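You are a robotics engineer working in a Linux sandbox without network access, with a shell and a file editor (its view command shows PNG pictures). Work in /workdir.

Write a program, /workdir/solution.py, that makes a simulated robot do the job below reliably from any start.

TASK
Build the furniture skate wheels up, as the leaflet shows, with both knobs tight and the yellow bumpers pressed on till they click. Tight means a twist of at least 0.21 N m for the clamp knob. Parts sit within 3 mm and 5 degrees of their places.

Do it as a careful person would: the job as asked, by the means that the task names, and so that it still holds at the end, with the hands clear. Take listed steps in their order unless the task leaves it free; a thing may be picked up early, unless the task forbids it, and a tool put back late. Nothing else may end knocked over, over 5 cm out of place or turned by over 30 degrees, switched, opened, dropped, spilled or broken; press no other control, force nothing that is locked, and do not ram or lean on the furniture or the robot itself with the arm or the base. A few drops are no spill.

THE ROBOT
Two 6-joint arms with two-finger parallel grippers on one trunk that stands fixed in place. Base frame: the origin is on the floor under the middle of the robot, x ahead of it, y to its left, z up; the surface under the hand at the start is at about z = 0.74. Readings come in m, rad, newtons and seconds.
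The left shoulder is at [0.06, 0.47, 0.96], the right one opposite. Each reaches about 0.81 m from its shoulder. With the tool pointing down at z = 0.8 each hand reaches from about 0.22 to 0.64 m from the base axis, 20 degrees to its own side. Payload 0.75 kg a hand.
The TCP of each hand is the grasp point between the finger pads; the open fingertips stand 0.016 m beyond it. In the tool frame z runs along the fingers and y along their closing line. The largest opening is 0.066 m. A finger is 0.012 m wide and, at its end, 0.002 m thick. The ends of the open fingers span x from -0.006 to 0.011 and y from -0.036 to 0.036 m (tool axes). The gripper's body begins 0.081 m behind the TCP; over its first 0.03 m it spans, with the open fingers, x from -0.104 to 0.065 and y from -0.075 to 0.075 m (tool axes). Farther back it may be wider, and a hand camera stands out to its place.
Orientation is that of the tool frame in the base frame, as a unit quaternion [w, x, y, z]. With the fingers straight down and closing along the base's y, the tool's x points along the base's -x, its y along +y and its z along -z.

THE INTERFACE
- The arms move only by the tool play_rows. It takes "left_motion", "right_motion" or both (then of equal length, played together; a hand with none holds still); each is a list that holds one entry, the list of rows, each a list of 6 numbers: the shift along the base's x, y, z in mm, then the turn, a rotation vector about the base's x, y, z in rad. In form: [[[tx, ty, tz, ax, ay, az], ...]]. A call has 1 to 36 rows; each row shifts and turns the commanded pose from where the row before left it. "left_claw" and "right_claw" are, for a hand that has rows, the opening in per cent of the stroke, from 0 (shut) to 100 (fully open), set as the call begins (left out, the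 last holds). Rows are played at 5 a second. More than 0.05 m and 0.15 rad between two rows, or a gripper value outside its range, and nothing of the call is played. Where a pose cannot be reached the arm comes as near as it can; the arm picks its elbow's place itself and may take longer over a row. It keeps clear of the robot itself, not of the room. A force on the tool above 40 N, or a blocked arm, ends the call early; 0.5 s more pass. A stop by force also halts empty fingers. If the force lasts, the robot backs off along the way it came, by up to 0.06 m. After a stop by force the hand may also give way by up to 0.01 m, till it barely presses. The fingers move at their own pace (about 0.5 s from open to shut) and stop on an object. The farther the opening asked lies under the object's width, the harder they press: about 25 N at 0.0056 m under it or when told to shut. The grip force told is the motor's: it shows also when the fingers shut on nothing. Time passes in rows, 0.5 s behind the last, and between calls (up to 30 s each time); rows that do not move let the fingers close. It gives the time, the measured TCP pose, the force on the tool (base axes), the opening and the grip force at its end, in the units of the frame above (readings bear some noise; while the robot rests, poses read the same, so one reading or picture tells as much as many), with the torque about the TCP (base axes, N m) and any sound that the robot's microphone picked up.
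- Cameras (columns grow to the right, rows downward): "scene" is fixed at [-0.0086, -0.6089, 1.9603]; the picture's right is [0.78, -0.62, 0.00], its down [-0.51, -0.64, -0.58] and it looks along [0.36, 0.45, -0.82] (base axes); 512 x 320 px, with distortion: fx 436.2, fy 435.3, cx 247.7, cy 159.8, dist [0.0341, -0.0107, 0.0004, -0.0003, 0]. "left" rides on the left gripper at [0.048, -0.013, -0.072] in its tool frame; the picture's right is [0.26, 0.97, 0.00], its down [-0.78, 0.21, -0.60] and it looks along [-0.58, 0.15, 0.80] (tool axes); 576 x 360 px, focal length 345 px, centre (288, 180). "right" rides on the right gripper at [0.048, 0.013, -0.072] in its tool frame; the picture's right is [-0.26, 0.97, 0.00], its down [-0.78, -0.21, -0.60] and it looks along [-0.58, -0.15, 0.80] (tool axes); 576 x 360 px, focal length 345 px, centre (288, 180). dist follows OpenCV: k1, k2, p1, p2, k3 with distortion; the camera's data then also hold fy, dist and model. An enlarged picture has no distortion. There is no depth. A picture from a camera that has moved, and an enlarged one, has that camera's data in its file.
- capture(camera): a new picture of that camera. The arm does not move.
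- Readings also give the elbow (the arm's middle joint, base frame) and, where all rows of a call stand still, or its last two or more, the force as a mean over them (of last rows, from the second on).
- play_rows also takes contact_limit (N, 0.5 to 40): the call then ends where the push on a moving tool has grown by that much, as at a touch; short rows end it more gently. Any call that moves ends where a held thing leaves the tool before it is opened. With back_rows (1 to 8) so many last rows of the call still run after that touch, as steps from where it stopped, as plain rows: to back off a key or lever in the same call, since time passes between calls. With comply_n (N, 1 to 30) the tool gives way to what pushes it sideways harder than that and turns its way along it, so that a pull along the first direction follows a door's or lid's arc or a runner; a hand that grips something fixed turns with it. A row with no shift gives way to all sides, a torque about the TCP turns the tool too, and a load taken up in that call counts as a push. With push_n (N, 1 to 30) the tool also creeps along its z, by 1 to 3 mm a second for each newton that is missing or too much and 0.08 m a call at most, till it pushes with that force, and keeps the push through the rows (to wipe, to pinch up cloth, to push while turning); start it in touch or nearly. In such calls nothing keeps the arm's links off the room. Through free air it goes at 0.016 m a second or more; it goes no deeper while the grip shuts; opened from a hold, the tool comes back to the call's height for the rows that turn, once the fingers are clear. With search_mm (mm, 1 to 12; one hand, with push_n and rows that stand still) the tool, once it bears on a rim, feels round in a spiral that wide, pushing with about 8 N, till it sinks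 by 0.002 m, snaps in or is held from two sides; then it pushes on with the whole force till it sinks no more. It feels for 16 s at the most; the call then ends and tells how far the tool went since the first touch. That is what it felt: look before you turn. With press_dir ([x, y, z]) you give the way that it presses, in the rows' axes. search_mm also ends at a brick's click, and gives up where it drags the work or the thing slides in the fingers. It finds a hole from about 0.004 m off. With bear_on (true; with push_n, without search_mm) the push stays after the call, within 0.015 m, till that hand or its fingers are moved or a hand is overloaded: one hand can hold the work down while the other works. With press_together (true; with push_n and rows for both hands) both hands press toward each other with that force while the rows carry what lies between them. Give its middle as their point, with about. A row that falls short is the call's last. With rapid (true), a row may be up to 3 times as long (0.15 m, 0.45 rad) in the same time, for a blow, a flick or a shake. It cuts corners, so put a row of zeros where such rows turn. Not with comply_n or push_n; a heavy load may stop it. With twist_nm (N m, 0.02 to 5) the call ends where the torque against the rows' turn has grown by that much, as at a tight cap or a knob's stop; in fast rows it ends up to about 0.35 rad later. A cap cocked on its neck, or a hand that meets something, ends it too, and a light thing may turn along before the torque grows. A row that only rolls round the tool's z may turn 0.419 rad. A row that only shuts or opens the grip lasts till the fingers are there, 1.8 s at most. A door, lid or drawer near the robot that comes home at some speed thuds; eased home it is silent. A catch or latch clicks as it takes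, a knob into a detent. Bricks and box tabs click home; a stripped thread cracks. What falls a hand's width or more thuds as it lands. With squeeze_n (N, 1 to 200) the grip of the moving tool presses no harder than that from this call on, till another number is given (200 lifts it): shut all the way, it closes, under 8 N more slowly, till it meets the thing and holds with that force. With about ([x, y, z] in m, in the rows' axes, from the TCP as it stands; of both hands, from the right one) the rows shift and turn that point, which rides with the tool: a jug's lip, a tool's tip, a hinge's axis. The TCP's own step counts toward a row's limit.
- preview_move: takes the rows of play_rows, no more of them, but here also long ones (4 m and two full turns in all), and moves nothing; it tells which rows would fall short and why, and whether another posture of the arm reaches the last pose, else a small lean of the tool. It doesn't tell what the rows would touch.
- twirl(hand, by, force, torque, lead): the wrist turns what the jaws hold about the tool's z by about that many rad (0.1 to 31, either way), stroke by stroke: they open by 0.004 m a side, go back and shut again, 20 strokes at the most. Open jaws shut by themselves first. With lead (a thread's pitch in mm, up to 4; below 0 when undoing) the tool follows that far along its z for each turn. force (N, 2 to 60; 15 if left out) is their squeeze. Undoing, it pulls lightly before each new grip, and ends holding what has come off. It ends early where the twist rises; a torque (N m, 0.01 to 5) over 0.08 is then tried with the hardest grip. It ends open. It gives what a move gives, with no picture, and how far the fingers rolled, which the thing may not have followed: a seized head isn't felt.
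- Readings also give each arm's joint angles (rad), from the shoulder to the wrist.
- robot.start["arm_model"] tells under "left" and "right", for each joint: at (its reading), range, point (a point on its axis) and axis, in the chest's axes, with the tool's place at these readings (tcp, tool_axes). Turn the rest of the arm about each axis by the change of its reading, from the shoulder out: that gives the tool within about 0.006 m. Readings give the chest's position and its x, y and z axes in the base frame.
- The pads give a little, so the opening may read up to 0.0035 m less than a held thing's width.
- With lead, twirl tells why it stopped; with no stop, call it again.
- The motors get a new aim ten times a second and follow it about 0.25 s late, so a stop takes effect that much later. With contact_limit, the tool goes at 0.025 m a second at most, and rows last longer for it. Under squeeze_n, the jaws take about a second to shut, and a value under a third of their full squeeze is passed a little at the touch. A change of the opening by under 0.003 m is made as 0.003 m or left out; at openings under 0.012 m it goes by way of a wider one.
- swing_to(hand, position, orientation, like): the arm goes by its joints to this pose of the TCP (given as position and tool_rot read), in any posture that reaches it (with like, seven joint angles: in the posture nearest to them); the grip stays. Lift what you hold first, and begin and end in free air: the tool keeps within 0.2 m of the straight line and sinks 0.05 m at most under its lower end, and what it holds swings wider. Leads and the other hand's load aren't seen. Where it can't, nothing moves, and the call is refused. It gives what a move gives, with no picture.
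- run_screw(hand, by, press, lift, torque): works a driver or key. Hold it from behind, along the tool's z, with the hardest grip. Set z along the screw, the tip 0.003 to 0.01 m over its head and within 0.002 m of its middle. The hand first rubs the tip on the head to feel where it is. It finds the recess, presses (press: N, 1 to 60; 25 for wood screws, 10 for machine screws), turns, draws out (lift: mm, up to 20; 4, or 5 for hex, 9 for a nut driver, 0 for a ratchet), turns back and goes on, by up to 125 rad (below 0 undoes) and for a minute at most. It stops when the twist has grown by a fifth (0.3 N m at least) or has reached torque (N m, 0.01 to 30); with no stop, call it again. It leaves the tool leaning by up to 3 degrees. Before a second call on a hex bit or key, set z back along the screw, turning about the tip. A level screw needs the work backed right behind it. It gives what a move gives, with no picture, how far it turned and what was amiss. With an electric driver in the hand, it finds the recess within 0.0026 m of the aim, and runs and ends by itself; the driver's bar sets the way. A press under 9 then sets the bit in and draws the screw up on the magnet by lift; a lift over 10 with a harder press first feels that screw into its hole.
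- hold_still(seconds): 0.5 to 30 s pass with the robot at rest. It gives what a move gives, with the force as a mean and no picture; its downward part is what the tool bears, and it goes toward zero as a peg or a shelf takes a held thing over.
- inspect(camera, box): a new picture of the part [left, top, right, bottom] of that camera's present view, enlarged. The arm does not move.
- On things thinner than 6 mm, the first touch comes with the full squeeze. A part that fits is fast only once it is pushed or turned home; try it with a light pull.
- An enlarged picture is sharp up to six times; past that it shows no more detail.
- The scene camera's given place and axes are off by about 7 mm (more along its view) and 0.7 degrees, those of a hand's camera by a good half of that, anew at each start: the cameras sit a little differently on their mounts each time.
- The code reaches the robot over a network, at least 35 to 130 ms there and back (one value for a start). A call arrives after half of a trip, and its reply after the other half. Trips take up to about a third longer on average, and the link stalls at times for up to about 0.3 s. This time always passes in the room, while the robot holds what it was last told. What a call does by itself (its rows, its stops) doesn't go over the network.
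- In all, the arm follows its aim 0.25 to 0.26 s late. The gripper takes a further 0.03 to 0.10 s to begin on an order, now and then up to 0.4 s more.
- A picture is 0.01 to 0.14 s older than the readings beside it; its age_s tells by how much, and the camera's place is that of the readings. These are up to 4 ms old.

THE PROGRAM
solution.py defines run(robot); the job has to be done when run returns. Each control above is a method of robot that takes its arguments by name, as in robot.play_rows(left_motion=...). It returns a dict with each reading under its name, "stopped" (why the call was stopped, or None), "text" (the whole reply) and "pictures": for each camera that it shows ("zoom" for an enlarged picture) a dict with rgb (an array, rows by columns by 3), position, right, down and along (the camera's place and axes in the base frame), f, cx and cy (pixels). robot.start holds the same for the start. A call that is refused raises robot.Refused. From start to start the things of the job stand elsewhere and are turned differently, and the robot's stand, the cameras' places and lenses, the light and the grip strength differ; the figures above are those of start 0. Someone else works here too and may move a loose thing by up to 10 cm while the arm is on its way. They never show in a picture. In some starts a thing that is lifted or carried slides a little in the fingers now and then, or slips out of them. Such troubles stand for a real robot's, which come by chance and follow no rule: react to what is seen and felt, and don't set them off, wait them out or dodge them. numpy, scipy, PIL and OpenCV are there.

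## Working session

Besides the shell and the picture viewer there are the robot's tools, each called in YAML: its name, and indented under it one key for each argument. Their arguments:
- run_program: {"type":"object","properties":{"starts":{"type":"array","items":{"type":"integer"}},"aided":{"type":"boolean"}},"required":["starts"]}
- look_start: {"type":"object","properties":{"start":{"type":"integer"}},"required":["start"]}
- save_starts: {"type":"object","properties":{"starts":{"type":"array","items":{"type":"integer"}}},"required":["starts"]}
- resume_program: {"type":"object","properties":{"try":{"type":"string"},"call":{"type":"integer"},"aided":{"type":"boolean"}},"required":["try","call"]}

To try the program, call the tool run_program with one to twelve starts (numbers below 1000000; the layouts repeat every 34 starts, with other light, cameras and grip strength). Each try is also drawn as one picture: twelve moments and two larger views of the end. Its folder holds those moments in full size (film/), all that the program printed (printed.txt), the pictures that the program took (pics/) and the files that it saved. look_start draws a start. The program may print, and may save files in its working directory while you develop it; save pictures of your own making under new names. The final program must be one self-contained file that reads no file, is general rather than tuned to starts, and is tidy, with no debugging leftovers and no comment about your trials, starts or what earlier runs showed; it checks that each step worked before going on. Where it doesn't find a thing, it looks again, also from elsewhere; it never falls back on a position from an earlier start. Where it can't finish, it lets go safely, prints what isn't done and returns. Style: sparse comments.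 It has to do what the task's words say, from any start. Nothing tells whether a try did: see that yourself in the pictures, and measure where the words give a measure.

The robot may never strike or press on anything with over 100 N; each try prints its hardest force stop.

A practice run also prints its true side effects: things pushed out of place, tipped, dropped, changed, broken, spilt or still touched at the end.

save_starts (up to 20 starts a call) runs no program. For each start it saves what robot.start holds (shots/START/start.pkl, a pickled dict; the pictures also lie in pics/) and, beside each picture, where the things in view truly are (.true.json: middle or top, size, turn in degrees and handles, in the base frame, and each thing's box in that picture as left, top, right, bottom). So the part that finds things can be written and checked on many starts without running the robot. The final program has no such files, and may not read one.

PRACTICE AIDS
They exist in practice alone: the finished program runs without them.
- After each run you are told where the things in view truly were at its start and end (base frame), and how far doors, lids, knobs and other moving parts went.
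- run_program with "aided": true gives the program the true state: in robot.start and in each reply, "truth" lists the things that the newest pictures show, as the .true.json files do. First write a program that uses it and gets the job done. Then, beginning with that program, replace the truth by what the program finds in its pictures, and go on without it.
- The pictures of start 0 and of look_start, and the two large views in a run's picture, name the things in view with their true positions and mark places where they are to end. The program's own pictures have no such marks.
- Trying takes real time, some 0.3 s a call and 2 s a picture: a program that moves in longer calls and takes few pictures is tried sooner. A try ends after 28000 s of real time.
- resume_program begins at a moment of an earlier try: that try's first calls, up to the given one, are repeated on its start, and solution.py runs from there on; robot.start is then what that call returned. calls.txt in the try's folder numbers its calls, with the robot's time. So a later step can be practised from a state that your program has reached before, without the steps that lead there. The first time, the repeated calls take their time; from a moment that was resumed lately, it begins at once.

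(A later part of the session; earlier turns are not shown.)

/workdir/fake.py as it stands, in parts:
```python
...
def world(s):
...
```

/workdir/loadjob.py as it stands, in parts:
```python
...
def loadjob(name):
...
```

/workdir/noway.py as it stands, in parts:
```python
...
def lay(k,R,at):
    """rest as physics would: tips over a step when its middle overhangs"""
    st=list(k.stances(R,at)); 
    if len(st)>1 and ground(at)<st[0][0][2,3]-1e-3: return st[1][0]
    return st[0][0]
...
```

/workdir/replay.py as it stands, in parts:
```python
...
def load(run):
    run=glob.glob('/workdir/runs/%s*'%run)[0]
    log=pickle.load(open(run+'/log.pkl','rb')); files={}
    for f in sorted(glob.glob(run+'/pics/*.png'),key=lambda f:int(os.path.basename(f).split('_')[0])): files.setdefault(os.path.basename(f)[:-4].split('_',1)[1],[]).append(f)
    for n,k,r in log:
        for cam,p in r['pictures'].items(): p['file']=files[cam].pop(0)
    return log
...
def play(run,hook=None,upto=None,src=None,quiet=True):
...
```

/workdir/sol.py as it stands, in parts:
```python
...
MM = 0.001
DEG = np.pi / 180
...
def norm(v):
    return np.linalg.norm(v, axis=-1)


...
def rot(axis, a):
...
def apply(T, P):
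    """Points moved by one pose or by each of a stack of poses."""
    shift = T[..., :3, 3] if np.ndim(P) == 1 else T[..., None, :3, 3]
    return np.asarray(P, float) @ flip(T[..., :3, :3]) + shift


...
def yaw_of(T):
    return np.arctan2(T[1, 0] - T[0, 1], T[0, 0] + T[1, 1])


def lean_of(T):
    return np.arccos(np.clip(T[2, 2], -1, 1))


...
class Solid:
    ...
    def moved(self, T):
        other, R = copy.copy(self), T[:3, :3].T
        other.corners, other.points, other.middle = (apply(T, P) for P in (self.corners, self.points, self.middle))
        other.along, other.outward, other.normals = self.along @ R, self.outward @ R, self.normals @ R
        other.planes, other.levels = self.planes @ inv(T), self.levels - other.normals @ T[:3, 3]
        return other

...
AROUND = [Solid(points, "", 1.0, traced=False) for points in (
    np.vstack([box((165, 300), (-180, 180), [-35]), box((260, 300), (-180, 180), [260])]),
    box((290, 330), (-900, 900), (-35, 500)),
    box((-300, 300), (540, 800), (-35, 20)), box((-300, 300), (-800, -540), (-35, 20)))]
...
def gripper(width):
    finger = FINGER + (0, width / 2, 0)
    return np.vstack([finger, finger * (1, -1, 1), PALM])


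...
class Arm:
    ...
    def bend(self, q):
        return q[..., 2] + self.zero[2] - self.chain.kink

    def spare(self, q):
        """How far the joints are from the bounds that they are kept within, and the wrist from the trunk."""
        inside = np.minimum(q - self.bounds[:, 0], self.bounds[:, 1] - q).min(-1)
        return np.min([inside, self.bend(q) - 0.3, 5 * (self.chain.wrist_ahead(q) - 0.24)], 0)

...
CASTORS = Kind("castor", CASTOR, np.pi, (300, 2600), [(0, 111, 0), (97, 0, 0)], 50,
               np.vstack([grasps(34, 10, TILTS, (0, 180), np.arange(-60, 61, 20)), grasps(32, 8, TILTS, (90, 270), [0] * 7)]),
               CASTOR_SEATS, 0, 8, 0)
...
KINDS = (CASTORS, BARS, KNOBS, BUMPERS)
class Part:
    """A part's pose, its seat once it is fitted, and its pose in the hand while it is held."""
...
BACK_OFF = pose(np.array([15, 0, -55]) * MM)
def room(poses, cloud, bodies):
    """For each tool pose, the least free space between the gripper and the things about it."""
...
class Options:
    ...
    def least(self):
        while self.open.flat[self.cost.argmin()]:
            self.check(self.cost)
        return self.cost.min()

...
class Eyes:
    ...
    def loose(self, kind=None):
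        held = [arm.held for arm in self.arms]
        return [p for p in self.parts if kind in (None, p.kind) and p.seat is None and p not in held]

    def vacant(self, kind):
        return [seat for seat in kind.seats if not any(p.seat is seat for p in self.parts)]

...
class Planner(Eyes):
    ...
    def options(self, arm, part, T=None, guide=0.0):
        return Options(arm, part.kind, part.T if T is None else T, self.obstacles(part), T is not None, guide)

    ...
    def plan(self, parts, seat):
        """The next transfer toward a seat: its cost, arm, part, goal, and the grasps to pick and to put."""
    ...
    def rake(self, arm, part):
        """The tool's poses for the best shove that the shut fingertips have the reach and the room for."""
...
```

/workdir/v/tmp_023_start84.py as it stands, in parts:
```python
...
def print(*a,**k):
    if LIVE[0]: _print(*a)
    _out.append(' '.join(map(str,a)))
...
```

```bash
cd /workdir; cat loadjob.py; cat grabjob.py; cat trace.py; cat simrun.sh; cat runs/025_start85/printed.txt | head -50; ls runs
```

```text
import pickle,numpy as np
from sol import *
np.set_printoptions(precision=2,suppress=True,linewidth=170)
def loadjob(name):
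    start_,arms,parts=pickle.load(open('v/job_%s.pkl'%name,'rb'))
    class R: start=start_; Refused=KeyError
    job=Job(R)
    for a,d in zip(job.arms,arms): a.__dict__.update(d)
    for k,T,seat,moves,sb in parts:
        p=Part(KINDS[k],T); p.moves,p.setbacks=moves,sb; job.parts.append(p)
        if seat is not None: p.seat=p.kind.seats[seat]; job.bench=job.bench+[s.moved(T) for s in p.kind.solids]
    job.active=job.arms[0]
    return job
"""python3 grabjob.py run upto -> v/job_<run>_<upto>.pkl with the parts, bench and arms' calibration"""
import sys,gc,pickle,replay
run,upto=sys.argv[1],int(sys.argv[2])
keep={}
def hook(m,n,what,*a):
    if 'job' not in keep:
        for o in gc.get_objects():
            if type(o).__name__=='Job': keep['job']=o
m=replay.play(run,hook,upto); job=keep['job']
arms=[{k:v for k,v in a.__dict__.items() if k not in('robot','chain','held')} for a in job.arms]
parts=[(m.KINDS.index(p.kind),p.T,None if p.seat is None else [s is p.seat for s in p.kind.seats].index(True),p.moves,p.setbacks) for p in job.parts]
start=job.robot.start
pickle.dump((start,arms,parts),open('v/job_%s_%d.pkl'%(run,upto),'wb'))

# ---- dev tracing
import pickle, traceback, time as _time
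np.set_printoptions(precision=1, suppress=True, linewidth=200)
MAXPICS=400
_S=np.array([1000,1000,1000,1/DEG,1/DEG,1/DEG]); HOOK=[]; _R=[None]
def _f(v): return '['+' '.join('%.1f'%x for x in v)+']'
_out=[]; _print=print; LIVE=[False]
def print(*a,**k):
    if LIVE[0]: _print(*a)
    _out.append(' '.join(map(str,a)))
def note(what,*a):
    try: _note(what,*a)
    except Exception as e: print('note failed',what,repr(e))
    for h in HOOK: h(what,*a)
def _note(what,*a):
    t='%3d %5.1f '%(len(_R[0].log)-1,_R[0].time)
    if what=='look':
        arm,view,fit=a; print(t+'look',arm.side,'share %.2f n %.0f'%(fit.share,fit.count),'x',_f(fit.x*_S),'sd',_f(np.sqrt(np.diag(fit.cov))*_S))
    elif what in('found','refit','held'):
        kind,view,fit=a
        if what!='found' or fit.score>0.45: print(t+'  '+what,kind.name,'sc %.2f n %.0f shown %.2f'%(fit.score,fit.count,fit.shown),'at',_f(fit.T[:3,3]*1000),'yaw %.0f lean %.1f'%(yaw_of(fit.T)/DEG,lean_of(fit.T)/DEG),'x',_f(fit.x*_S))
    elif what=='studied':
        kind,ss,fit=a; tr=[l[2] for l in _R[0].log if l[0]=='capture'][-1].get('truth',[])
        print(t+'STUDY',kind.name,len(ss),*(['rank %.2f n %.0f'%(fit.rank,fit.count),'at',_f(fit.T[:3,3]*1000),'yaw %.0f lean %.1f'%(yaw_of(fit.T)/DEG,lean_of(fit.T)/DEG),'afloat %.1f'%(kind.afloat(fit.T)*1000)] if fit else []),[(x['centre'],x['tilt']) for x in tr if x['name'].endswith(kind.name) and (x['tilt']>2 or x['centre'][2]>0.8)])
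    elif what=='plan':
        kind,seat,(cost,arm,part,goal,first,last)=a
        d=lambda T:'lean %.0f q %s'%(np.arccos(-T[2,2])/DEG,(arm.joints(T)/DEG).round().astype(int))
        print(t+'PLAN',kind.name,_f(seat[:3,3]*1000),arm.side,'cost %.1f'%cost,'from',_f(part.T[:3,3]*1000),'STAGE '+_f(goal[:3,3]*1000) if goal is not seat else '',d(part.T@first),'->',d(goal@last))
    elif len(a)==2 and isinstance(a[0],Arm):
        arm,T=a; rep=[l[2] for l in _R[0].log if 'time' in l[2]][-1]; print(t+'  '+what,'miss',_f(gap(arm.tool(),T)*_S),'F',rep[arm.side+'_force'],'M',rep[arm.side+'_wrist_torque'],'w %.1f'%(arm.width*1000),'tq %.2f'%arm.torque)
    elif what=='step': print(t+'  step',_f(a[0]*1000),'asked %.1f'%(a[1]*1000))
    elif what=='hover': print(t+'  part off',_f(a[0]*_S))
    else: print(t+'  '+what,*a)
class Recorder:
    def __init__(s,robot): s._r=robot; s.start=robot.start; s.Refused=robot.Refused; s.log=[('start',{},s._strip(robot.start))]; s.time=robot.start.get('time',0); _R[0]=s
    def _strip(s,r): return dict(r,pictures={k:{a:b for a,b in p.items() if a!='rgb'} for k,p in r.get('pictures',{}).items()})
    def __getattr__(s,name):
        def call(**k):
            if sum(l[0]=='capture' for l in s.log)>MAXPICS: raise RuntimeError('dev cap')
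            r=getattr(s._r,name)(**k); s.log.append((name,k,s._strip(r))); s.time=r.get('time',s.time)
            odd=[l for l in r['text'].split('\n') if l and not l.startswith(('left_','right_','time','chest','left joints','right joints','taken','stops so far','stopped in')) and 'times; it' not in l]
            if odd or r['stopped']: print('%3d !'%(len(s.log)-1),(r['stopped'] or '')[:70],odd)
            return r
        return call
_run=run
def run(robot):
    rec=Recorder(robot); LIVE[0]=hasattr(type(robot),'replay')
    try: (globals().get('experiment') or _run)(rec)
    except Exception: print(traceback.format_exc())
    finally:
        if not LIVE[0]:
            pickle.dump(rec.log,open('log.pkl','wb')); open('trace.txt','w').write('\n'.join(_out)+'\n')
            for l in [l for l in _out if l[:1].isalpha()][-6:]: _print(l[-200:])
        _print('calls %d pics %d time %.0f cpu %.0f'%(len(rec.log),sum(l[0]=='capture' for l in rec.log),rec.time,_time.process_time()))
# simrun.sh "1" "4 slip:castor" ...
for a in "$@"; do echo "$a"; done | OMP_NUM_THREADS=1 OPENBLAS_NUM_THREADS=1 xargs -P2 -I{} sh -c 'python3 sim.py {} > v/sim$(echo {} | cut -d" " -f1).txt 2>&1'
for a in "$@"; do grep -E '^[a-zA-Z*]' v/sim${a%% *}.txt | uniq -c | tail -12 | cut -c1-110; done
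castor: no way was found to bring it there
castor: no way was found to bring it there
castor: no way was found to bring it there
castor: no way was found to bring it there
Stopped: a castor could not be fitted.
Not fitted: 1 x castor, 2 x keeper bar, 2 x clamp knob, 4 x bumper.
calls 273 pics 80 time 620 cpu 112
002_start1
004_start11
005_start11
006_start1
007_start12
007_start14
007_start23
007_start29
007_start4
007_start6
008_start11
009_start1
010_start1
010_start5
011_start1
012_start1
012_start13
012_start19
012_start9
013_start1
013_start3
013_start4
013_start5
014_start1
014_start5
014_start9
015_start5
016_start0
016_start11
016_start13
016_start3
016_start4
016_start9
017_start13
017_start15
017_start21
017_start23
017_start29
017_start3
018_start1
018_start14
018_start2
018_start27
018_start7
018_start8
019_start38
019_start45
019_start46
019_start51
019_start57
019_start60
020_start44
020_start48
020_start49
020_start50
020_start55
020_start63
021_start52
021_start54
021_start56
021_start58
021_start59
021_start62
021_start64
021_start65
021_start66
021_start67
022_start68
022_start69
022_start78
022_start83
022_start86
022_start88
022_start93
022_start96
022_start97
022_start99
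023_start122
023_start71
023_start73
023_start84
023_start89
023_start90
023_start91
023_start92
023_start94
023_start95
024_start6
025_start70
025_start72
025_start75
025_start76
025_start77
025_start79
025_start80
025_start81
025_start82
025_start85
025_start87
025_start98
```

```bash
cd /workdir; cat sim.py | head -120; cat noway.py | head -60
```

```text
"""Crude stand-in for smoke tests: kinematic arms, ray-cast convex solids, rule-based contact."""
import sys,types,pickle,cv2,numpy as np,io,contextlib,time
import dev, fake
from sol import *
COL=dict(wood=(170,125,75),mat=(52,60,50),red=(170,40,35),blue=(35,70,140),yellow=(215,165,25),black=(22,21,22),dark=(25,25,25),steel=(150,150,150),shade=(70,70,70))
def cyl(at,r,z0,z1,stuff): return Solid(lathe([(r,z0),(r,z1)],at,16),stuff)
LOOKS={CASTORS:[(CASTOR[0],'red'),(Solid(box((-30,30),(-29,29),(0,2.1)),''),'steel')]+[(s,'dark') for s in CASTOR[2:6]]+[(s,'steel') for s in CASTOR[6:8]],
 BARS:[(BAR[0],'blue'),(BAR[1],'dark')],
 KNOBS:[(cyl((0,0),13.3,12.5,26,''),'black'),(KNOB[1],'yellow')]+[(cyl((10.8*np.cos(a),10.8*np.sin(a)),5,12.5,26,''),'black') for a in np.arange(6)*np.pi/3],
 BUMPERS:[(BUMPER[0],'yellow'),(cyl((0,0),4.5,-0.1,1,''),'dark')]}
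FIXED=[(s,s.stuff) for s in BENCH]+[(Solid(box((-400,300),(-900,900),(-60,-35.1)),'',1.0),(120,125,115))]
class Sim:
    replay=True
    class Refused(Exception): pass
    def __init__(s,n,events=()):
        s.rng=np.random.default_rng(n); job=fake.world(n); s.parts=job.parts; s.events=list(events); s.time=0; s.calls=0
        d=pickle.load(open(f'shots/{n%34}/start.pkl','rb')); s.D=inv(dev.deck_pose(n))
        s.arms={a.side:types.SimpleNamespace(chain=a.chain,mount=a.mount,cmd=a.command,q=a.q.copy(),w=0.066,held=None,zero=s.rng.normal(size=6)*(0.004,.01,.01,.02,.02,.02),tq=0,squeeze=25) for a in job.arms}
        for p in s.parts: p.depth=None; p.home=False
        s.start=dict(d,**s.reading()); s.start['pictures']={h:s.picture(h) for h in HANDS}
    def true(s,a): return s.D@a.chain.tool(a.q+a.zero)
    def reading(s,stopped=None,**k):
        r=dict(stopped=stopped,text='',time=s.time,pictures={},**k)
        for h,a in s.arms.items():
            T=a.chain.tool(a.q); x,y,z,w=Rotation.from_matrix(T[:3,:3]).as_quat()
            r.update({h+'_position':T[:3,3].round(4).tolist(),h+'_tool_rot':np.round([w,x,y,z],3).tolist(),h+'_gripper_width':a.w,h+'_force':[0,0,0],h+'_wrist_torque':(-T[:3,2]*a.tq).round(2).tolist()})
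        return r
    def picture(s,h):
        a=s.arms[h]; C=s.true(a)@a.mount; W,H,f=576,360,345.
        im=np.zeros((H,W,3),np.float32)+60; Z=np.full((H,W),np.inf)
        bodies=[(FIXED,np.eye(4)),([(x,'dark') for x in fingers(a.w)],s.true(a))]+[(LOOKS[p.kind],p.T) for p in s.parts]
        for sol,T in bodies:
            M=inv(C)@T; Mi=inv(M)
            for x,c in sol:
                P=apply(M,x.corners)
                if (P[:,2]<0).all(): continue
                uv=P[:,:2]/np.maximum(P[:,2:],1e-3)*f+(287.5,179.5); lo=np.clip(uv.min(0),0,(W,H)).astype(int); hi=np.clip(uv.max(0)+2,0,(W,H)).astype(int)
                if (P[:,2]<0).any(): lo,hi=(0,0),(W,H)
                if hi[0]<=lo[0] or hi[1]<=lo[1]: continue
                v,u=np.mgrid[lo[1]:hi[1],lo[0]:hi[0]]; d=(np.dstack([(u-287.5)/f,(v-179.5)/f,u*0+1])@Mi[:3,:3].T).astype(np.float32)
                pl=x.planes.astype(np.float32); rate=d@pl[:,:3].T; t=-(pl[:,:3]@Mi[:3,3].astype(np.float32)+pl[:,3])/np.where(rate==0,1e-9,rate)
                e=np.where(rate<0,t,-np.inf); k=e.argmax(2); e=e.max(2); z=Z[lo[1]:hi[1],lo[0]:hi[0]]
                hit=(e>0)&(e<np.where(rate>0,t,np.inf).min(2))&(e<z); z[hit]=e[hit]
                n=pl[k[hit],:3]@T[:3,:3].T
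                im[lo[1]:hi[1],lo[0]:hi[0]][hit]=np.array(COL.get(c,c))*(0.7+0.3*n@unit(np.array([.3,.2,1])))[:,None]
        im=np.clip(cv2.GaussianBlur(im,(0,0),0.7)+s.rng.normal(size=im.shape),0,255).astype(np.uint8); s.last=im
        R=a.chain.tool(a.q)@a.mount
        return dict(rgb=im,position=R[:3,3],right=R[:3,0],down=R[:3,1],along=R[:3,2],f=f,cx=288.,cy=180.)
    def capture(s,camera): s.calls+=1; return dict(stopped=None,text='',pictures={camera:s.picture(camera)})
    def hold_still(s,seconds): s.time+=seconds; return s.reading()
    def seat(s,p):
        for T in p.kind.seats:
            m=p.kind.miss(p.T,T)
            if norm(m[:2])<12*MM and -m[2]<0.05 and lean_of(p.T)<0.3: return T,norm(m[:2])<2*MM
        return None,False
    def floor(s,p):
        T,good=s.seat(p)
        if T is None: return p.T[2,3]+(ground(apply(p.T,p.kind.skin))-apply(p.T,p.kind.skin)[:,2]).max()
        if p.depth is not None: return T[2,3]+p.depth
        if not good and p.T[2,3]>T[2,3]+p.kind.guide-1.5*MM: return T[2,3]+p.kind.guide
        return T[2,3]+p.kind.rest
    def drop(s,a):
        p,a.held=a.held,None; T,good=s.seat(p)
        if T is not None and p.T[2,3]<T[2,3]+p.kind.guide-MM: p.T=raised(p.kind.like(T,p.T),s.floor(p)-T[2,3]); return
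        R=min([np.eye(3)]+p.kind.falls,key=lambda R:abs(R[2,2]-p.T[2,2])); turn=Rotation.align_vectors([UP],[p.T[:3,:3]@R[2]])[0].as_matrix()
        p.T=p.kind.resting(turn@p.T[:3,:3],p.middle+(T is not None)*np.array([0.0,-0.05*np.sign(p.middle[1]),0]))[0]
    def play_rows(s,**k):
        s.calls+=1; h='left' if 'left_motion' in k else 'right'; a=s.arms[h]; rows=np.array(k[h+'_motion'][0]); heard={}; stopped=None
        assert 1<=len(rows)<=36 and norm(rows[:,:3]).max()<=50 and norm(rows[:,3:]).max()<=0.15
        assert not set(k)-{h+'_motion',h+'_claw','squeeze_n','twist_nm','contact_limit','push_n','press_dir'},k
        if k.get('push_n',0)>15:
            for p in s.parts:
                if p.kind is BUMPERS and not p.home and norm((p.T[:3,3]-s.true(a)[:3,3])[:2])<0.03: p.home=True; p.depth=0; heard=dict(heard='snap')
        if h+'_claw' in k:
            w=k[h+'_claw']*0.00066; T=s.true(a)
            if a.held and w>a.w: s.drop(a); a.tq=0
            if not a.held:
                a.w=w
                for p in s.parts:
                    g=inv(p.T)@T; c=apply(g,PAD); body=p.kind.solids[0]
                    if (body.planes[:,:3]@c+body.planes[:,3]).max()<3*MM and w<p.kind.span(g):
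                        a.w=float(p.kind.span(g))-0.001; a.held=p; p.T=p.T@pose(R=rot(2,p.kind.askew(g))); p.grip=inv(T)@p.T; p.lifted=0
                        if p.depth is None: p.grip[1,3]-=apply(p.grip@g,PAD)[1]*(p.kind is not BARS)
        for row in rows:
            a.cmd=nudged(a.cmd,row*(MM,MM,MM,1,1,1)); want=a.chain.joints(raised(a.cmd,-0.005)); want=a.q+wrap(want-a.q)
            before=a.q; a.q=np.clip(a.q,want-PLAY*1.1,want+PLAY*1.1); s.time+=0.2
            if a.held:
                p=a.held; old=p.T; p.T=s.true(a)@p.grip; T,good=s.seat(p); under=s.floor(p)-p.T[2,3]
                if p.kind is KNOBS and T is not None and (p.depth is not None or p.T[2,3]-T[2,3]<8*MM):
                    p.depth=(7*MM if p.depth is None else p.depth)+wrap(yaw_of(p.T)-yaw_of(old))/2/np.pi*1.25*MM; a.tq=max(0,-p.depth/MM*2.2); p.home=a.tq>0.21 or p.home
                    if a.tq>k.get('twist_nm',9): stopped='twist'; break
                if p.kind is BUMPERS and under>0.02 and old[2,3]<0.004 and old[2,3]>-0.002 and abs(old[1,3])<0.15 and not p.home: p.home=True; p.depth=0; heard=dict(heard='snap')
                if p.kind is BUMPERS and under>0.003: a.q=before; p.T=old
                elif under>0: a.q=a.chain.joints(inv(s.D)@raised(s.true(a),under))-a.zero; p.T=s.true(a)@p.grip
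                if p.T[2,3]>0.05 and s.events and s.events[0]==('slip',p.kind.name): s.events.pop(0); s.drop(a); a.w=0; stopped='it left the tool'; print('** slip'); break
                if p.T[2,3]>0.05 and s.events and s.events[0]==('slide',p.kind.name): s.events.pop(0); p.grip=about(rot(1,0.2),PAD)@pose(UP*0.002)@p.grip; print('** slide')
            elif a.w<0.004:
                tip=apply(s.true(a),(0.003,0,0.016))
                for p in s.parts:
                    if p.kind is BUMPERS and norm((tip-p.T[:3,3])[:2])<0.015 and tip[2]<0.023:
                        if tip[2]<0.003 and not p.home: p.home=True; p.T[2,3]=0; heard=dict(heard='snap')
                        a.q=a.chain.joints(inv(s.D)@raised(s.true(a),0.023-tip[2]))-a.zero
            elif s.events and s.events[0][0]=='move':
                tip=s.true(a)[:3,3]
                for p in s.parts:
                    if p.kind.name==s.events[0][1] and norm(p.middle-tip)<0.11 and abs(p.middle[1])>0.2 and s.time>45:
                        for _ in range(99):
                            at=p.middle+np.r_[s.rng.uniform(-.07,.07,2),0]
                            if all(norm((q.middle-at)[:2])>0.08 for q in s.parts if q is not p) and abs(at[1])>0.21: break
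                        p.T=p.kind.resting(rot(2,1.)@p.T[:3,:3],at)[0]; s.events.pop(0); print('** moved',p.kind.name,at); break
        if a.held and a.held.kind is CASTORS and abs(a.held.T[2,0])<0.5 and a.held.T[2,3]>0.012: a.held.T=hanging(a.held.T); a.held.grip=inv(s.true(a))@a.held.T
        if stopped: a.cmd=a.chain.tool(a.q)
        s.time+=0.6
        return s.reading(stopped,**heard)
if __name__=='__main__':
    n=int(sys.argv[1]); sim=Sim(n,[tuple(e.replace('_',' ').split(':')) for e in sys.argv[2:]])
    m=types.ModuleType('m'); exec(compile(open('solution.py').read(),'solution.py','exec'),m.__dict__)
    try: m.run(sim)
    finally: cv2.imwrite('v/sim.png',sim.last[:,:,::-1])
    print('RESULT',n,''.join('+' if any(p.sits(T) for T in p.kind.seats) and (p.home or p.kind in(CASTORS,BARS)) else p.kind.name[0] for p in sim.parts),'calls',sim.calls)
from fake import *
import sys
def lay(k,R,at):
    """rest as physics would: tips over a step when its middle overhangs"""
    st=list(k.stances(R,at)); 
    if len(st)>1 and ground(at)<st[0][0][2,3]-1e-3: return st[1][0]
    return st[0][0]
if __name__=='__main__':
  rng=np.random.default_rng(int(sys.argv[2])); k=KINDS[int(sys.argv[1])]; N=int(sys.argv[3]); bad=0; staged=0
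  for n in range(N):
    s=rng.choice([i for i in range(34) if i!=6]); job=world(s); side=rng.choice((-1,1))
    for kk in KINDS[:KINDS.index(k)]:
        for p,S in zip(job.loose(kk),kk.seats): p.T=p.seat=S; job.bench=job.bench+[x.moved(S) for x in kk.solids]
    p=[p for p in job.loose(k) if p.T[1,3]*side>0][-1]
    while True:
        at=np.r_[rng.uniform(-35,172) if k is not BUMPERS else rng.uniform(-205,-40),side*rng.uniform(235,460),0]*MM
        if norm(at[:2]-(0,side*.2))<0.28 and all(norm((q.middle-at)[:2])>k.radius+q.kind.radius+.012 for q in job.parts if q is not p): break
    yaw=rng.uniform(0,360); p.T=lay(k,rot(2,yaw*DEG),at)
    seat=[S for S in k.seats if S[1,3]*side>0][0]; b=job.plan([p],seat)
    staged+=len(b)>1 and b[3] is not seat
    if np.isinf(b[0]): bad+=1; print(s,DECKS[s],(at*1000).round(),'yaw %.0f lean %.0f'%(yaw%180,lean_of(p.T)/DEG))
  print(k.name,'noway',bad,'staged',staged,'of',N)
```

```bash
cd /workdir; cat tt.sh; grep -nE "PLAN|castor:|STUDY|!|shoved" runs/025_start85/trace.txt | cut -c1-200 | head -50
cat > t12.py <<'E'
from loadjob import *
job=loadjob('025_start85_150')
for p in job.loose(CASTORS): print(p.T[:3,3]*1000, yaw_of(p.T)/DEG, lean_of(p.T)/DEG, p.T[2,:3])
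p=job.loose(CASTORS)[0]
for arm in job.arms:
    o=job.options(arm,p); print(arm.side,o.open.sum(), o.least())
    for seat in job.vacant(CASTORS):
        u=job.options(arm,p,seat,CASTORS.guide); print('  seat',seat[:3,3]*1000,u.open.sum(),u.least())
arm=job.arms[0]
print(job.rake(arm,p) is None)
for q in job.parts: print(q.kind.name,q.T[:3,3]*1000,q.seat is not None)
E
python3 t12.py
```

```text
awk -v a=$2 -v b=$3 '($1+0>=a && $1+0<=b && $1~/^[0-9]/)||(p&&$1!~/^[0-9]/){print;p=1;next}{p=0}' runs/$1/trace.txt | grep -v "${5:-zzzz}" | cut -c1-${4:-170}; echo
38: 19  46.9 PLAN castor [64.0 -85.0 0.0] right cost 0.5 from [-15.6 -234.9 -20.7]  lean 24 q [  25   29  108  -27   21 -134] -> lean 25 q [  36   50   62  -20   47 -134]
56: 40  72.6 PLAN castor [-64.0 -85.0 0.0] right cost 0.7 from [120.5 -387.3 -20.4]  lean 30 q [   3   42   84  -11   23 -164] -> lean 30 q [  47   32   99  -42   33 -102]
61: 49 ! stopped in row 5 (right hand): the held thing left the tool; the comma []
62:castor: stopped in row 5 (right hand): the held thing left the tool; the commanded pose is now the measured one
71: 58  99.9 STUDY castor 3 rank 0.96 n 391 at [129.6 -390.3 -20.6] yaw -3 lean 0.2 afloat 0.3 []
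72: 58  99.9 PLAN castor [-64.0 -85.0 0.0] right cost 1.2 from [129.6 -390.3 -20.6]  lean 22 q [   9   58   50  -25   67 -162] -> lean 10 q [  41   37   84  -10   50 -134]
93: 79 132.2 PLAN castor [64.0 85.0 0.0] left cost 1.9 from [-15.1 235.0 -20.6]  lean 35 q [-42  39  93  49  31 102] -> lean 40 q [-43  62  45  18  38 123]
111:100 159.7 PLAN castor [-64.0 85.0 0.0] left cost 8.9 from [163.5 275.8 -22.8]  lean 35 q [-22  64  42  -2  40  -4] -> lean 50 q [-35  49  76 -67  44 105]
115:castor: it lies otherwise than it seemed
116:103 169.9 PLAN castor [-64.0 85.0 0.0] left cost 10.1 from [165.6 274.2 -23.7] STAGE [-100.0 220.0 -21.0] lean 40 q [-22  62  49   3  30  -9] -> lean 60 q [ -60   58   69   54   88 -127]
123:114 !  ['left hand out of reach, approached as far as the arm can: row 2 (row 2: joint 2 at its end (1 is at the shoulder); short by 0.004 m and 0.017 rad)']
125:115 !  ['left hand out of reach, approached as far as the arm can: row 2 (row 2: joint 2 at its end (1 is at the shoulder); short by 0.005 m and 0.017 rad)']
127:116 !  ['left hand out of reach, approached as far as the arm can: row 2 (row 2: joint 2 at its end (1 is at the shoulder); short by 0.005 m and 0.017 rad)']
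129:117 !  ['left hand out of reach, approached as far as the arm can: row 2 (row 2: joint 2 at its end (1 is at the shoulder); short by 0.005 m and 0.0 rad)']
131:118 !  ['left hand out of reach, approached as far as the arm can: row 2 (row 2: joint 2 at its end (1 is at the shoulder); short by 0.004 m and 0.0 rad)']
133:119 !  ['left hand out of reach, approached as far as the arm can: row 2 (row 2: joint 2 at its end (1 is at the shoulder); short by 0.005 m and 0.0 rad)']
135:120 !  ['left hand out of reach, approached as far as the arm can: row 2 (row 2: joint 2 at its end (1 is at the shoulder); short by 0.005 m and 0.0 rad)']
137:121 !  ['left hand out of reach, approached as far as the arm can: row 2 (row 2: joint 2 at its end (1 is at the shoulder); short by 0.005 m and 0.0 rad)']
138:castor: the left arm did not get where it was sent
148:132 212.1 PLAN castor [-64.0 85.0 0.0] left cost 7.7 from [166.5 274.6 -23.9]  lean 36 q [-23  65  43   3  38 170] -> lean 55 q [-34  49  79 -76  45 -66]
153:140 ! stopped in row 7 (left hand): the held thing left the tool; the comman []
154:castor: stopped in row 7 (left hand): the held thing left the tool; the commanded pose is now the measured one
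162:149 245.6 STUDY castor 3 rank 0.96 n 389 at [187.4 246.5 -27.9] yaw 63 lean 11.0 afloat -0.2 []
163:castor: no way was found to bring it there
169:160 278.5 STUDY castor 3 rank 0.97 n 381 at [187.4 246.5 -27.7] yaw 63 lean 10.8 afloat 0.1 []
170:castor: no way was found to bring it there
177:171 312.3 STUDY castor 3 rank 0.97 n 385 at [187.4 246.5 -27.9] yaw 63 lean 10.8 afloat -0.1 []
178:castor: no way was found to bring it there
185:182 346.1 STUDY castor 3 rank 0.97 n 388 at [187.4 246.5 -27.8] yaw 63 lean 10.8 afloat -0.1 []
186:castor: no way was found to bring it there
193:193 380.1 STUDY castor 3 rank 0.97 n 385 at [187.4 246.5 -27.9] yaw 63 lean 10.8 afloat -0.2 []
194:castor: no way was found to bring it there
201:204 413.5 STUDY castor 3 rank 0.94 n 372 at [187.3 246.6 -27.8] yaw 63 lean 10.9 afloat -0.0 []
202:castor: no way was found to bring it there
208:215 446.6 STUDY castor 3 rank 0.95 n 375 at [187.3 246.5 -28.0] yaw 63 lean 11.0 afloat -0.3 []
209:castor: no way was found to bring it there
216:226 480.2 STUDY castor 3 rank 0.97 n 386 at [187.4 246.5 -27.9] yaw 63 lean 10.8 afloat -0.2 []
217:castor: no way was found to bring it there
223:237 513.8 STUDY castor 3 rank 0.97 n 384 at [187.3 246.5 -27.8] yaw 63 lean 10.9 afloat -0.1 []
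224:castor: no way was found to bring it there
232:248 546.9 STUDY castor 3 rank 0.96 n 382 at [187.4 246.6 -28.1] yaw 63 lean 10.8 afloat -0.4 []
233:castor: no way was found to bring it there
239:259 579.1 STUDY castor 3 rank 0.97 n 383 at [187.3 246.5 -27.7] yaw 63 lean 10.8 afloat 0.1 []
240:castor: no way was found to bring it there
247:270 611.3 STUDY castor 3 rank 0.96 n 378 at [187.4 246.5 -28.0] yaw 63 lean 10.8 afloat -0.3 []Traceback (most recent call last):
  File "/workdir/t12.py", line 4, in <module>
    p=job.loose(CASTORS)[0]
      ~~~~~~~~~~~~~~~~~~^^^
IndexError: list index out of range
```

```bash
cd /workdir; cat > t12.py <<'E'
from loadjob import *
job=loadjob('025_start85_150')
p=Part(CASTORS,np.eye(4))
import replay
E
python3 grabjob.py 025_start85 149 >/dev/null 2>&1
cat > t12.py <<'E'
from loadjob import *
for nm in ('025_start85_101','025_start85_149','025_start85_150'):
    job=loadjob(nm)
    print(nm,[(q.kind.name,(q.T[:3,3]*1000).round(),q.seat is not None) for q in job.parts if q.kind is CASTORS])
E
python3 t12.py; cat replay.py | head -40; ls runs/025_start85/pics | sed -n 30,50p
```

```text
025_start85_101 [('castor', array([64., 85.,  0.]), True), ('castor', array([164., 276., -23.]), False), ('castor', array([ 64., -85.,   0.]), True), ('castor', array([-64., -85.,   0.]), True)]
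025_start85_149 [('castor', array([64., 85.,  0.]), True), ('castor', array([ 64., -85.,   0.]), True), ('castor', array([-64., -85.,   0.]), True)]
025_start85_150 [('castor', array([64., 85.,  0.]), True), ('castor', array([ 64., -85.,   0.]), True), ('castor', array([-64., -85.,   0.]), True)]
"""Feeds a run's logged replies back to the program (the run's own copy, or the present one)."""
import pickle,glob,os,sys,cv2,numpy as np,types,io,contextlib
class End(BaseException): pass
def load(run):
    run=glob.glob('/workdir/runs/%s*'%run)[0]
    log=pickle.load(open(run+'/log.pkl','rb')); files={}
    for f in sorted(glob.glob(run+'/pics/*.png'),key=lambda f:int(os.path.basename(f).split('_')[0])): files.setdefault(os.path.basename(f)[:-4].split('_',1)[1],[]).append(f)
    for n,k,r in log:
        for cam,p in r['pictures'].items(): p['file']=files[cam].pop(0)
    return log
def filled(r): return dict(r,pictures={c:dict(p,rgb=cv2.imread(p['file'])[:,:,::-1].copy()) for c,p in r['pictures'].items()})
class Replay:
    replay=True
    class Refused(Exception): pass
    def __init__(s,log,upto=None): s.log=log; s.i=0; s.upto=upto or len(log); s.start=filled(log[0][2])
    def __getattr__(s,name):
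        def call(**k):
            s.i+=1
            if s.i>=min(len(s.log),s.upto+1): raise End
            if s.log[s.i][0]!=name: print('DIVERGED at',s.i,file=sys.stderr); raise End
            return filled(s.log[s.i][2])
        return call
def play(run,hook=None,upto=None,src=None,quiet=True):
    src=src or glob.glob('/workdir/runs/%s*/solution.py'%run)[0]
    m=types.ModuleType('m'); exec(compile(open(src).read(),src,'exec'),m.__dict__)
    if hook: m.HOOK.append(lambda what,*a:hook(m,len(m._R[0].log)-1,what,*a))
    try:
        with contextlib.redirect_stdout(io.StringIO() if quiet else sys.stdout): m.run(Replay(load(run),upto))
    except End: pass
    return m
040_right.png
050_right.json
050_right.png
053_right.json
053_right.png
065_right.json
065_right.png
067_right.json
067_right.png
070_right.json
070_right.png
073_right.json
073_right.png
076_right.json
076_right.png
084_right.json
084_right.png
086_right.json
086_right.png
098_right.json
098_right.png
```

```bash
cd /workdir; cat > t12.py <<'E'
from loadjob import *
import replay
keep={}
def hook(m,n,what,*a):
    if what=='studied' and n==149: keep['T']=a[2].T; keep['ss']=a[1]
import os
if not os.path.exists('v/T85.pkl'):
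    replay.play('025_start85',hook,151); pickle.dump(keep['T'],open('v/T85.pkl','wb'))
    cv2.imwrite('v/m.png',np.hstack([v.rgb[:,:,::-1] for v,_ in keep['ss']]).astype(np.uint8))
T=pickle.load(open('v/T85.pkl','rb'))
job=loadjob('025_start85_150')
p=Part(CASTORS,T); job.parts.append(p)
print(p.T[:3,3]*1000, yaw_of(p.T)/DEG, lean_of(p.T)/DEG, p.T[2,:3])
for arm in job.arms:
    o=job.options(arm,p); print(arm.side,o.open.sum(), o.least())
    for seat in job.vacant(CASTORS):
        u=job.options(arm,p,seat,CASTORS.guide); print('  seat',seat[:3,3]*1000,u.open.sum(),u.least())
arm=job.arms[0]
print(job.rake(arm,p) is None, apply(arm.base,arm.chain.shoulder))
for q in job.parts: print(q.kind.name,q.T[:3,3]*1000,q.seat is not None)
E
python3 t12.py
```

```text
[187.4 246.5 -27.9] 62.94550550905638 11.002020558639298 [-0.1  0.2  1. ]
left 15 inf
  seat [-64.  85.   0.] 251 0.3236985809840538
right 0 inf
  seat [-64.  85.   0.] 224 0.5069667048449022
True [-0.5  0.5  0.2]
castor [64. 85.  0.] True
bumper [-132.   290.2  -20.9] False
keeper bar [ 18.7 306.5 -20.8] False
clamp knob [ 96.5 388.4 -21. ] False
bumper [-37.1 433.  -21. ] False
castor [ 64. -85.   0.] True
keeper bar [   1.1 -395.1  -21.1] False
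bumper [-175.9 -222.1  -35. ] False
bumper [ -55.3 -314.3  -21.1] False
clamp knob [  57.2 -263.1  -21. ] False
castor [-64. -85.   0.] True
castor [187.4 246.5 -27.9] False
```

View /workdir/v/m.png

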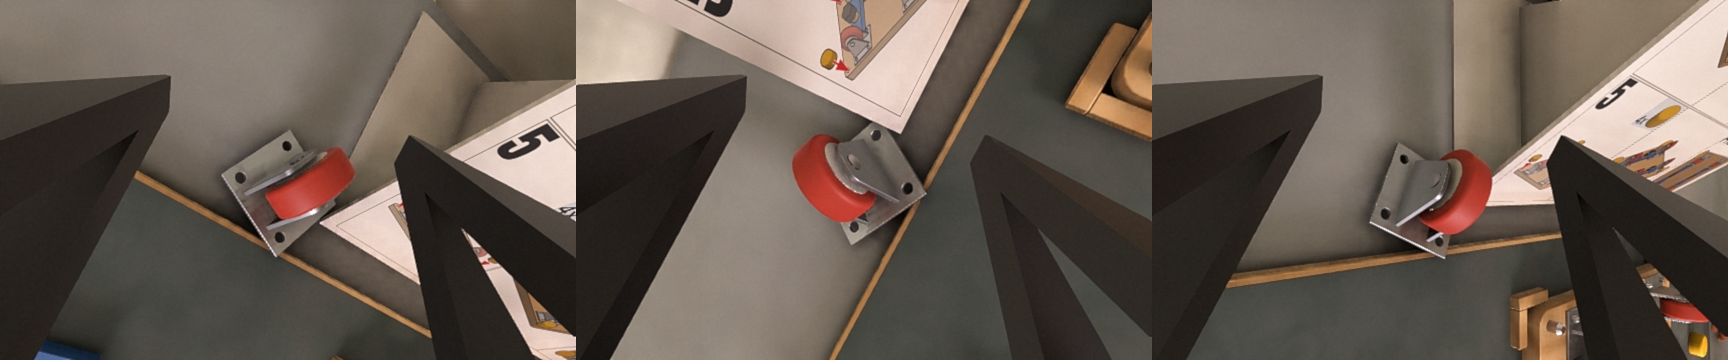

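```bash
cd /workdir; cat > t12.py <<'E'
from loadjob import *
T=pickle.load(open('v/T85.pkl','rb'))
job=loadjob('025_start85_150')
p=Part(CASTORS,T); job.parts.append(p)
arm=job.arms[0]
o=job.options(arm,p)
print(apply(arm.base,arm.chain.shoulder)*1000)
for h,w in np.argwhere(o.open):
    P=o.poses[h,w][None]; wide=gripper(o.widths[h,w]); 
    print(h,w,'span %.0f'%(o.spans[h,w]*1000),'cost %.1f'%o.cost[h,w],'bend %.2f'%arm.bend(o.q[h,w]),'lean %.0f'%(np.arccos(-P[0,2,2])/DEG),
      'ground %.1f'%(room(P,wide,[])[0]*1000),'own %.1f'%(room(P,wide,o.own)[0]*1000),'leaf %.1f'%(room(P,wide,[(AROUND[:1],np.eye(4))])[0]*1000),'all %.1f'%(room(P,wide,o.bodies)[0]*1000),'back %.1f'%(room(P@BACK_OFF,wide,o.bodies+o.own)[0]*1000))
sp=arm.spare(o.q); lean=np.arccos(-o.poses[...,2,2])/DEG
for h in range(0,54):
    w=sp[h].argmax(); 
    if sp[h,w]>-0.3: print(h,w,'%.2f'%sp[h,w],'lean %.0f'%lean[h,w],(o.q[h,w]/DEG).round())
print(arm.bounds/DEG)
E
python3 t12.py
```

```text
[-478.1   540.26  186.16]
10 7 span 50 cost 4.5 bend 0.57 lean 50 ground -0.7 own -3.3 leaf -0.7 all -0.7 back 20.3
11 7 span 50 cost 4.2 bend 0.60 lean 50 ground -0.0 own -3.3 leaf -0.0 all -0.0 back 22.5
12 0 span 50 cost 5.0 bend 0.57 lean 51 ground 0.9 own -3.4 leaf 0.9 all 0.9 back 25.4
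12 7 span 50 cost 4.4 bend 0.61 lean 50 ground 0.5 own -3.4 leaf 0.5 all 0.5 back 29.2
13 0 span 50 cost 4.7 bend 0.60 lean 50 ground 1.0 own -3.0 leaf 1.0 all 1.0 back 26.6
13 7 span 50 cost 4.1 bend 0.60 lean 50 ground 0.8 own -3.0 leaf 0.8 all 0.8 back 29.6
14 0 span 50 cost 4.8 bend 0.61 lean 50 ground 0.6 own -3.3 leaf 0.6 all 0.6 back 27.9
15 0 span 50 cost 4.6 bend 0.59 lean 50 ground -0.0 own -3.1 leaf -0.0 all -0.0 back 29.1
52 7 span 31 cost 2.7 bend 0.63 lean 50 ground -6.6 own -6.6 leaf -6.6 all -13.6 back 26.0
52 8 span 31 cost 2.7 bend 0.63 lean 50 ground -6.6 own -6.6 leaf -6.6 all -13.6 back 26.0
52 9 span 31 cost 2.7 bend 0.63 lean 50 ground -6.6 own -6.6 leaf -6.6 all -13.6 back 26.0
52 10 span 31 cost 2.7 bend 0.63 lean 50 ground -6.6 own -6.6 leaf -6.6 all -13.6 back 26.0
52 11 span 31 cost 2.7 bend 0.63 lean 50 ground -6.6 own -6.6 leaf -6.6 all -13.6 back 26.0
52 12 span 31 cost 2.7 bend 0.63 lean 50 ground -6.6 own -6.6 leaf -6.6 all -13.6 back 26.0
52 13 span 31 cost 2.7 bend 0.63 lean 50 ground -6.6 own -6.6 leaf -6.6 all -13.6 back 26.0
0 10 -0.19 lean 60 [-37.  78.  24.  58.  98. -94.]
1 10 -0.17 lean 56 [-36.  77.  24.  53.  98. -93.]
2 10 -0.15 lean 51 [-35.  76.  24.  48.  97. -92.]
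3 10 -0.13 lean 46 [-34.  75.  24.  44.  97. -91.]
4 10 -0.12 lean 41 [-33.  74.  24.  39.  96. -90.]
5 10 -0.10 lean 36 [-32.  74.  24.  34.  96. -89.]
6 10 -0.09 lean 31 [-31.  73.  24.  30.  96. -88.]
7 9 -0.08 lean 27 [-30.  72.  24.  27.  79. -98.]
8 7 -0.07 lean 52 [ -30.   72.   35.   47.   36. -135.]
9 7 -0.03 lean 51 [ -28.   69.   40.   42.   30. -131.]
10 7 0.00 lean 50 [ -27.   68.   43.   33.   24. -122.]
11 7 0.02 lean 50 [ -25.   67.   45.   18.   20. -107.]
12 7 0.02 lean 50 [-23.  66.  46.  -1.  19. -87.]
13 0 0.02 lean 50 [-22.  67.  45. -23.  20. 114.]
14 0 0.02 lean 50 [-23.  66.  46.  -3.  19.  94.]
15 0 0.02 lean 50 [-25.  67.  45.  17.  20.  74.]
16 0 -0.00 lean 50 [-27.  68.  43.  32.  24.  59.]
17 0 -0.04 lean 51 [-29.  70.  39.  41.  30.  50.]
18 2 -0.08 lean 22 [-29.  72.  24.  21.  78.  84.]
19 2 -0.08 lean 27 [-31.  72.  24.  26.  79.  82.]
20 3 -0.09 lean 31 [-31.  73.  24.  29.  96.  91.]
21 3 -0.10 lean 36 [-33.  74.  24.  34.  96.  90.]
22 3 -0.12 lean 41 [-34.  75.  24.  38.  96.  89.]
23 3 -0.13 lean 46 [-35.  75.  24.  43.  97.  89.]
24 3 -0.15 lean 51 [-36.  76.  24.  48.  97.  88.]
25 3 -0.17 lean 56 [-36.  77.  24.  52.  98.  87.]
26 3 -0.19 lean 60 [-37.  79.  24.  57.  98.  86.]
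27 0 0.00 lean 55 [-21.  65.  51. -42.  12.  43.]
28 0 0.02 lean 50 [-21.  66.  46. -23.  20.  24.]
29 0 -0.02 lean 45 [-21.  69.  38. -15.  30.  16.]
30 0 -0.12 lean 40 [-21.  75.  24. -11.  43.  12.]
31 0 -0.10 lean 35 [-22.  74.  24. -10.  49.  11.]
32 0 -0.09 lean 31 [-22.  73.  24.  -9.  55.  10.]
33 0 -0.08 lean 26 [-22.  72.  24.  -8.  60.  10.]
34 0 -0.08 lean 21 [-22.  71.  24.  -7.  66.   9.]
35 0 -0.08 lean 16 [-22.  71.  24.  -7.  71.   9.]
36 0 -0.08 lean 11 [-22.  71.  24.  -6.  77.   9.]
37 0 -0.08 lean 7 [-22.  71.  24.  -6.  82.   8.]
38 0 -0.08 lean 5 [-22.  71.  24.  -5.  87.   8.]
39 0 -0.08 lean 7 [-22.  71.  24.  -5.  92.   8.]
40 0 -0.08 lean 11 [-22.  71.  24.  -4.  96.   8.]
41 0 -0.08 lean 16 [-22.  71.  24.  -4. 101.   8.]
42 0 -0.08 lean 20 [-23.  72.  24.  -4. 105.   8.]
43 0 -0.08 lean 25 [-23.  72.  24.  -3. 110.   8.]
44 7 -0.08 lean 11 [ -22.   71.   24.   -6.   77. -171.]
45 7 -0.08 lean 16 [ -22.   71.   24.   -7.   72. -171.]
46 7 -0.08 lean 21 [ -22.   72.   24.   -7.   67. -171.]
47 7 -0.08 lean 26 [ -22.   72.   24.   -8.   61. -170.]
48 7 -0.09 lean 31 [ -22.   73.   24.   -9.   55. -170.]
49 7 -0.11 lean 35 [ -22.   74.   24.   -9.   49. -169.]
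50 7 -0.09 lean 40 [ -22.   73.   27.  -11.   41. -168.]
51 7 -0.01 lean 45 [ -21.   68.   40.  -15.   29. -163.]
52 7 0.03 lean 50 [ -22.   66.   47.  -23.   20. -156.]
53 7 0.00 lean 55 [ -22.   65.   52.  -42.   12. -136.]
[[-172.71  172.71]
 [-101.71   67.71]
 [   -inf  175.71]
 [-114.59  114.59]
 [  11.46  123.71]
 [-172.71  172.71]]
```

```bash
cd /workdir; cat ed.py; cat drops.py | head -40; cat mk.sh; sh mk.sh; (time python3 noway.py 0 1 150) 2>&1 | tail -25
```

```text
K='src/d_kin.py'; F='src/e_find.py'; J='src/f_job.py'; C='src/c_vision.py'; A='src/a_base.py'; B='src/b_models.py'
def sub(f,a,b,n=1):
    s=open(f).read(); assert s.count(a)==n,(f,a,s.count(a)); open(f,'w').write(s.replace(a,b))
import sys,glob,re
for f in sorted(glob.glob('runs/%s*/trace.txt'%sys.argv[1])):
    print('==',f.split('/')[1]); o=''
    for l in open(f):
        w=l.split()
        if not w: continue
        if ' DROP ' in l: o+='\n%s D %s'%(w[0],w[2][:2])
        elif ' STUDY ' in l:
            m=re.search(r'(\d) rank (\S+) n \d+ at \[(.*?)\].*lean (\S+) afloat (\S+)',l)
            o+=' S(%s %s [%s] L%.0f a%.0f)'%(m[1],m[2],' '.join('%.0f'%float(x) for x in m[3].split()),float(m[4]),float(m[5])) if m else ' S-'
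        elif 'STAGE' in l: o+=' stage'
        elif (l[0].isalpha()) and 'dropped' not in l: o+=' <'+l.strip().split(': ')[-1][:24]+'>'
    print('\n'.join(re.sub(r'( <[^>]*>)(\1)+',r'\1*',x)[:260] for x in o.split('\n') if x))
sh build.sh; cat sol.py trace.py "$@" > solution.py; python3 -m pyflakes sol.py 2>/dev/null; python3 -c "import ast;ast.parse(open('solution.py').read())"
30 (585, 30) [ 164. -294.    0.] yaw 77 lean 24
castor noway 1 staged 0 of 150

real	0m44.974s
user	1m23.024s
sys	0m0.573s
```

```bash
cd /workdir; cat > noway2.py <<'E'
from noway import *
rng=np.random.default_rng(int(sys.argv[2])); k=KINDS[int(sys.argv[1])]; N=int(sys.argv[3]); bad=0; staged=0; raked=0
for n in range(N):
    s=rng.choice([i for i in range(34) if i!=6]); job=world(s); side=rng.choice((-1,1))
    for kk in KINDS[:KINDS.index(k)]:
        for p,S in zip(job.loose(kk),kk.seats): p.T=p.seat=S; job.bench=job.bench+[x.moved(S) for x in kk.solids]
    p=[p for p in job.loose(k) if p.T[1,3]*side>0][-1]
    while True:
        at=np.r_[rng.uniform(150,200),side*rng.uniform(235,400),0]*MM
        if all(norm((q.middle-at)[:2])>k.radius+q.kind.radius+.012 for q in job.parts if q is not p): break
    yaw=rng.uniform(0,360); p.T=lay(k,rot(2,yaw*DEG),at)
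    seat=[S for S in k.seats if S[1,3]*side>0][0]; b=job.plan([p],seat)
    staged+=len(b)>1 and b[3] is not seat
    if np.isinf(b[0]):
        bad+=1; arm=job.arms[int(side<0)]; r=job.rake(arm,p) is not None; raked+=r
        print(s,DECKS[s],(at*1000).round(),'yaw %.0f lean %.0f'%(yaw%180,lean_of(p.T)/DEG),'dist %.0f'%(norm((at-apply(arm.base,arm.chain.shoulder))[:2])*1000),'rake',r)
print(k.name,'noway',bad,'raked',raked,'staged',staged,'of',N)
E
export OMP_NUM_THREADS=1 OPENBLAS_NUM_THREADS=1; (python3 noway2.py 0 1 100 > v/n0.txt &  python3 noway2.py 1 1 100 > v/n1.txt; wait); cat v/n0.txt v/n1.txt
```

```text
Still running in the background as job /tmp/bash_jobs.1000/fa96b3e67a42 (pid 11155).
```

```bash
cd /workdir; ps aux | grep noway2 | head; cat v/n0.txt v/n1.txt
```

```text
agent    11378  0.0  0.0   4320  2640 ?        S    05:01   0:00 grep noway2
22 (585, 30) [177. 289.   0.] yaw 104 lean 18 dist 718 rake True
30 (585, 30) [ 163. -359.    0.] yaw 101 lean 27 dist 702 rake True
17 (535, -70) [ 199. -394.    0.] yaw 81 lean 0 dist 674 rake True
14 (535, 30) [156. 338.   0.] yaw 100 lean 42 dist 639 rake True
23 (535, -120) [188. 259.   0.] yaw 115 lean 15 dist 741 rake False
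28 (585, 30) [186. 373.   0.] yaw 101 lean 0 dist 714 rake True
32 (535, -20) [194. 344.   0.] yaw 88 lean 0 dist 685 rake True
23 (535, -120) [160. 399.   0.] yaw 88 lean 39 dist 663 rake True
4 (535, -70) [ 160. -282.    0.] yaw 113 lean 24 dist 646 rake True
19 (535, -20) [ 189. -284.    0.] yaw 97 lean 0 dist 685 rake True
27 (585, -20) [ 187. -266.    0.] yaw 141 lean 12 dist 735 rake True
24 (535, -70) [ 195. -238.    0.] yaw 109 lean 0 dist 690 rake True
15 (585, 30) [182. 295.   0.] yaw 94 lean 0 dist 721 rake True
23 (535, -120) [181. 241.   0.] yaw 67 lean 15 dist 743 rake False
27 (585, -20) [ 176. -259.    0.] yaw 78 lean 18 dist 726 rake True
5 (535, -70) [ 180. -278.    0.] yaw 95 lean 0 dist 666 rake True
7 (585, 30) [ 171. -311.    0.] yaw 138 lean 15 dist 721 rake True
23 (535, -120) [181. 240.   0.] yaw 111 lean 15 dist 743 rake False
30 (585, 30) [196. 346.   0.] yaw 69 lean 0 dist 727 rake False
14 (535, 30) [197. 293.   0.] yaw 92 lean 0 dist 688 rake True
23 (535, -120) [192. 264.   0.] yaw 46 lean 12 dist 742 rake False
11 (585, 30) [ 177. -270.    0.] yaw 100 lean 18 dist 739 rake False
30 (585, 30) [ 196. -320.    0.] yaw 109 lean 0 dist 743 rake False
20 (535, -20) [ 199. -302.    0.] yaw 108 lean 0 dist 690 rake True
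23 (535, -120) [160. 399.   0.] yaw 82 lean 27 dist 664 rake True
5 (535, -70) [ 171. -313.    0.] yaw 108 lean 18 dist 652 rake True
0 (535, -20) [178. 379.   0.] yaw 71 lean 18 dist 663 rake True
14 (535, 30) [ 188. -287.    0.] yaw 130 lean 12 dist 696 rake True
14 (535, 30) [196. 235.   0.] yaw 58 lean 0 dist 702 rake True
18 (535, -70) [198. 279.   0.] yaw 77 lean 0 dist 722 rake False
24 (535, -70) [188. 352.   0.] yaw 80 lean 0 dist 689 rake True
keeper bar noway 31 raked 23 staged 53 of 100
```

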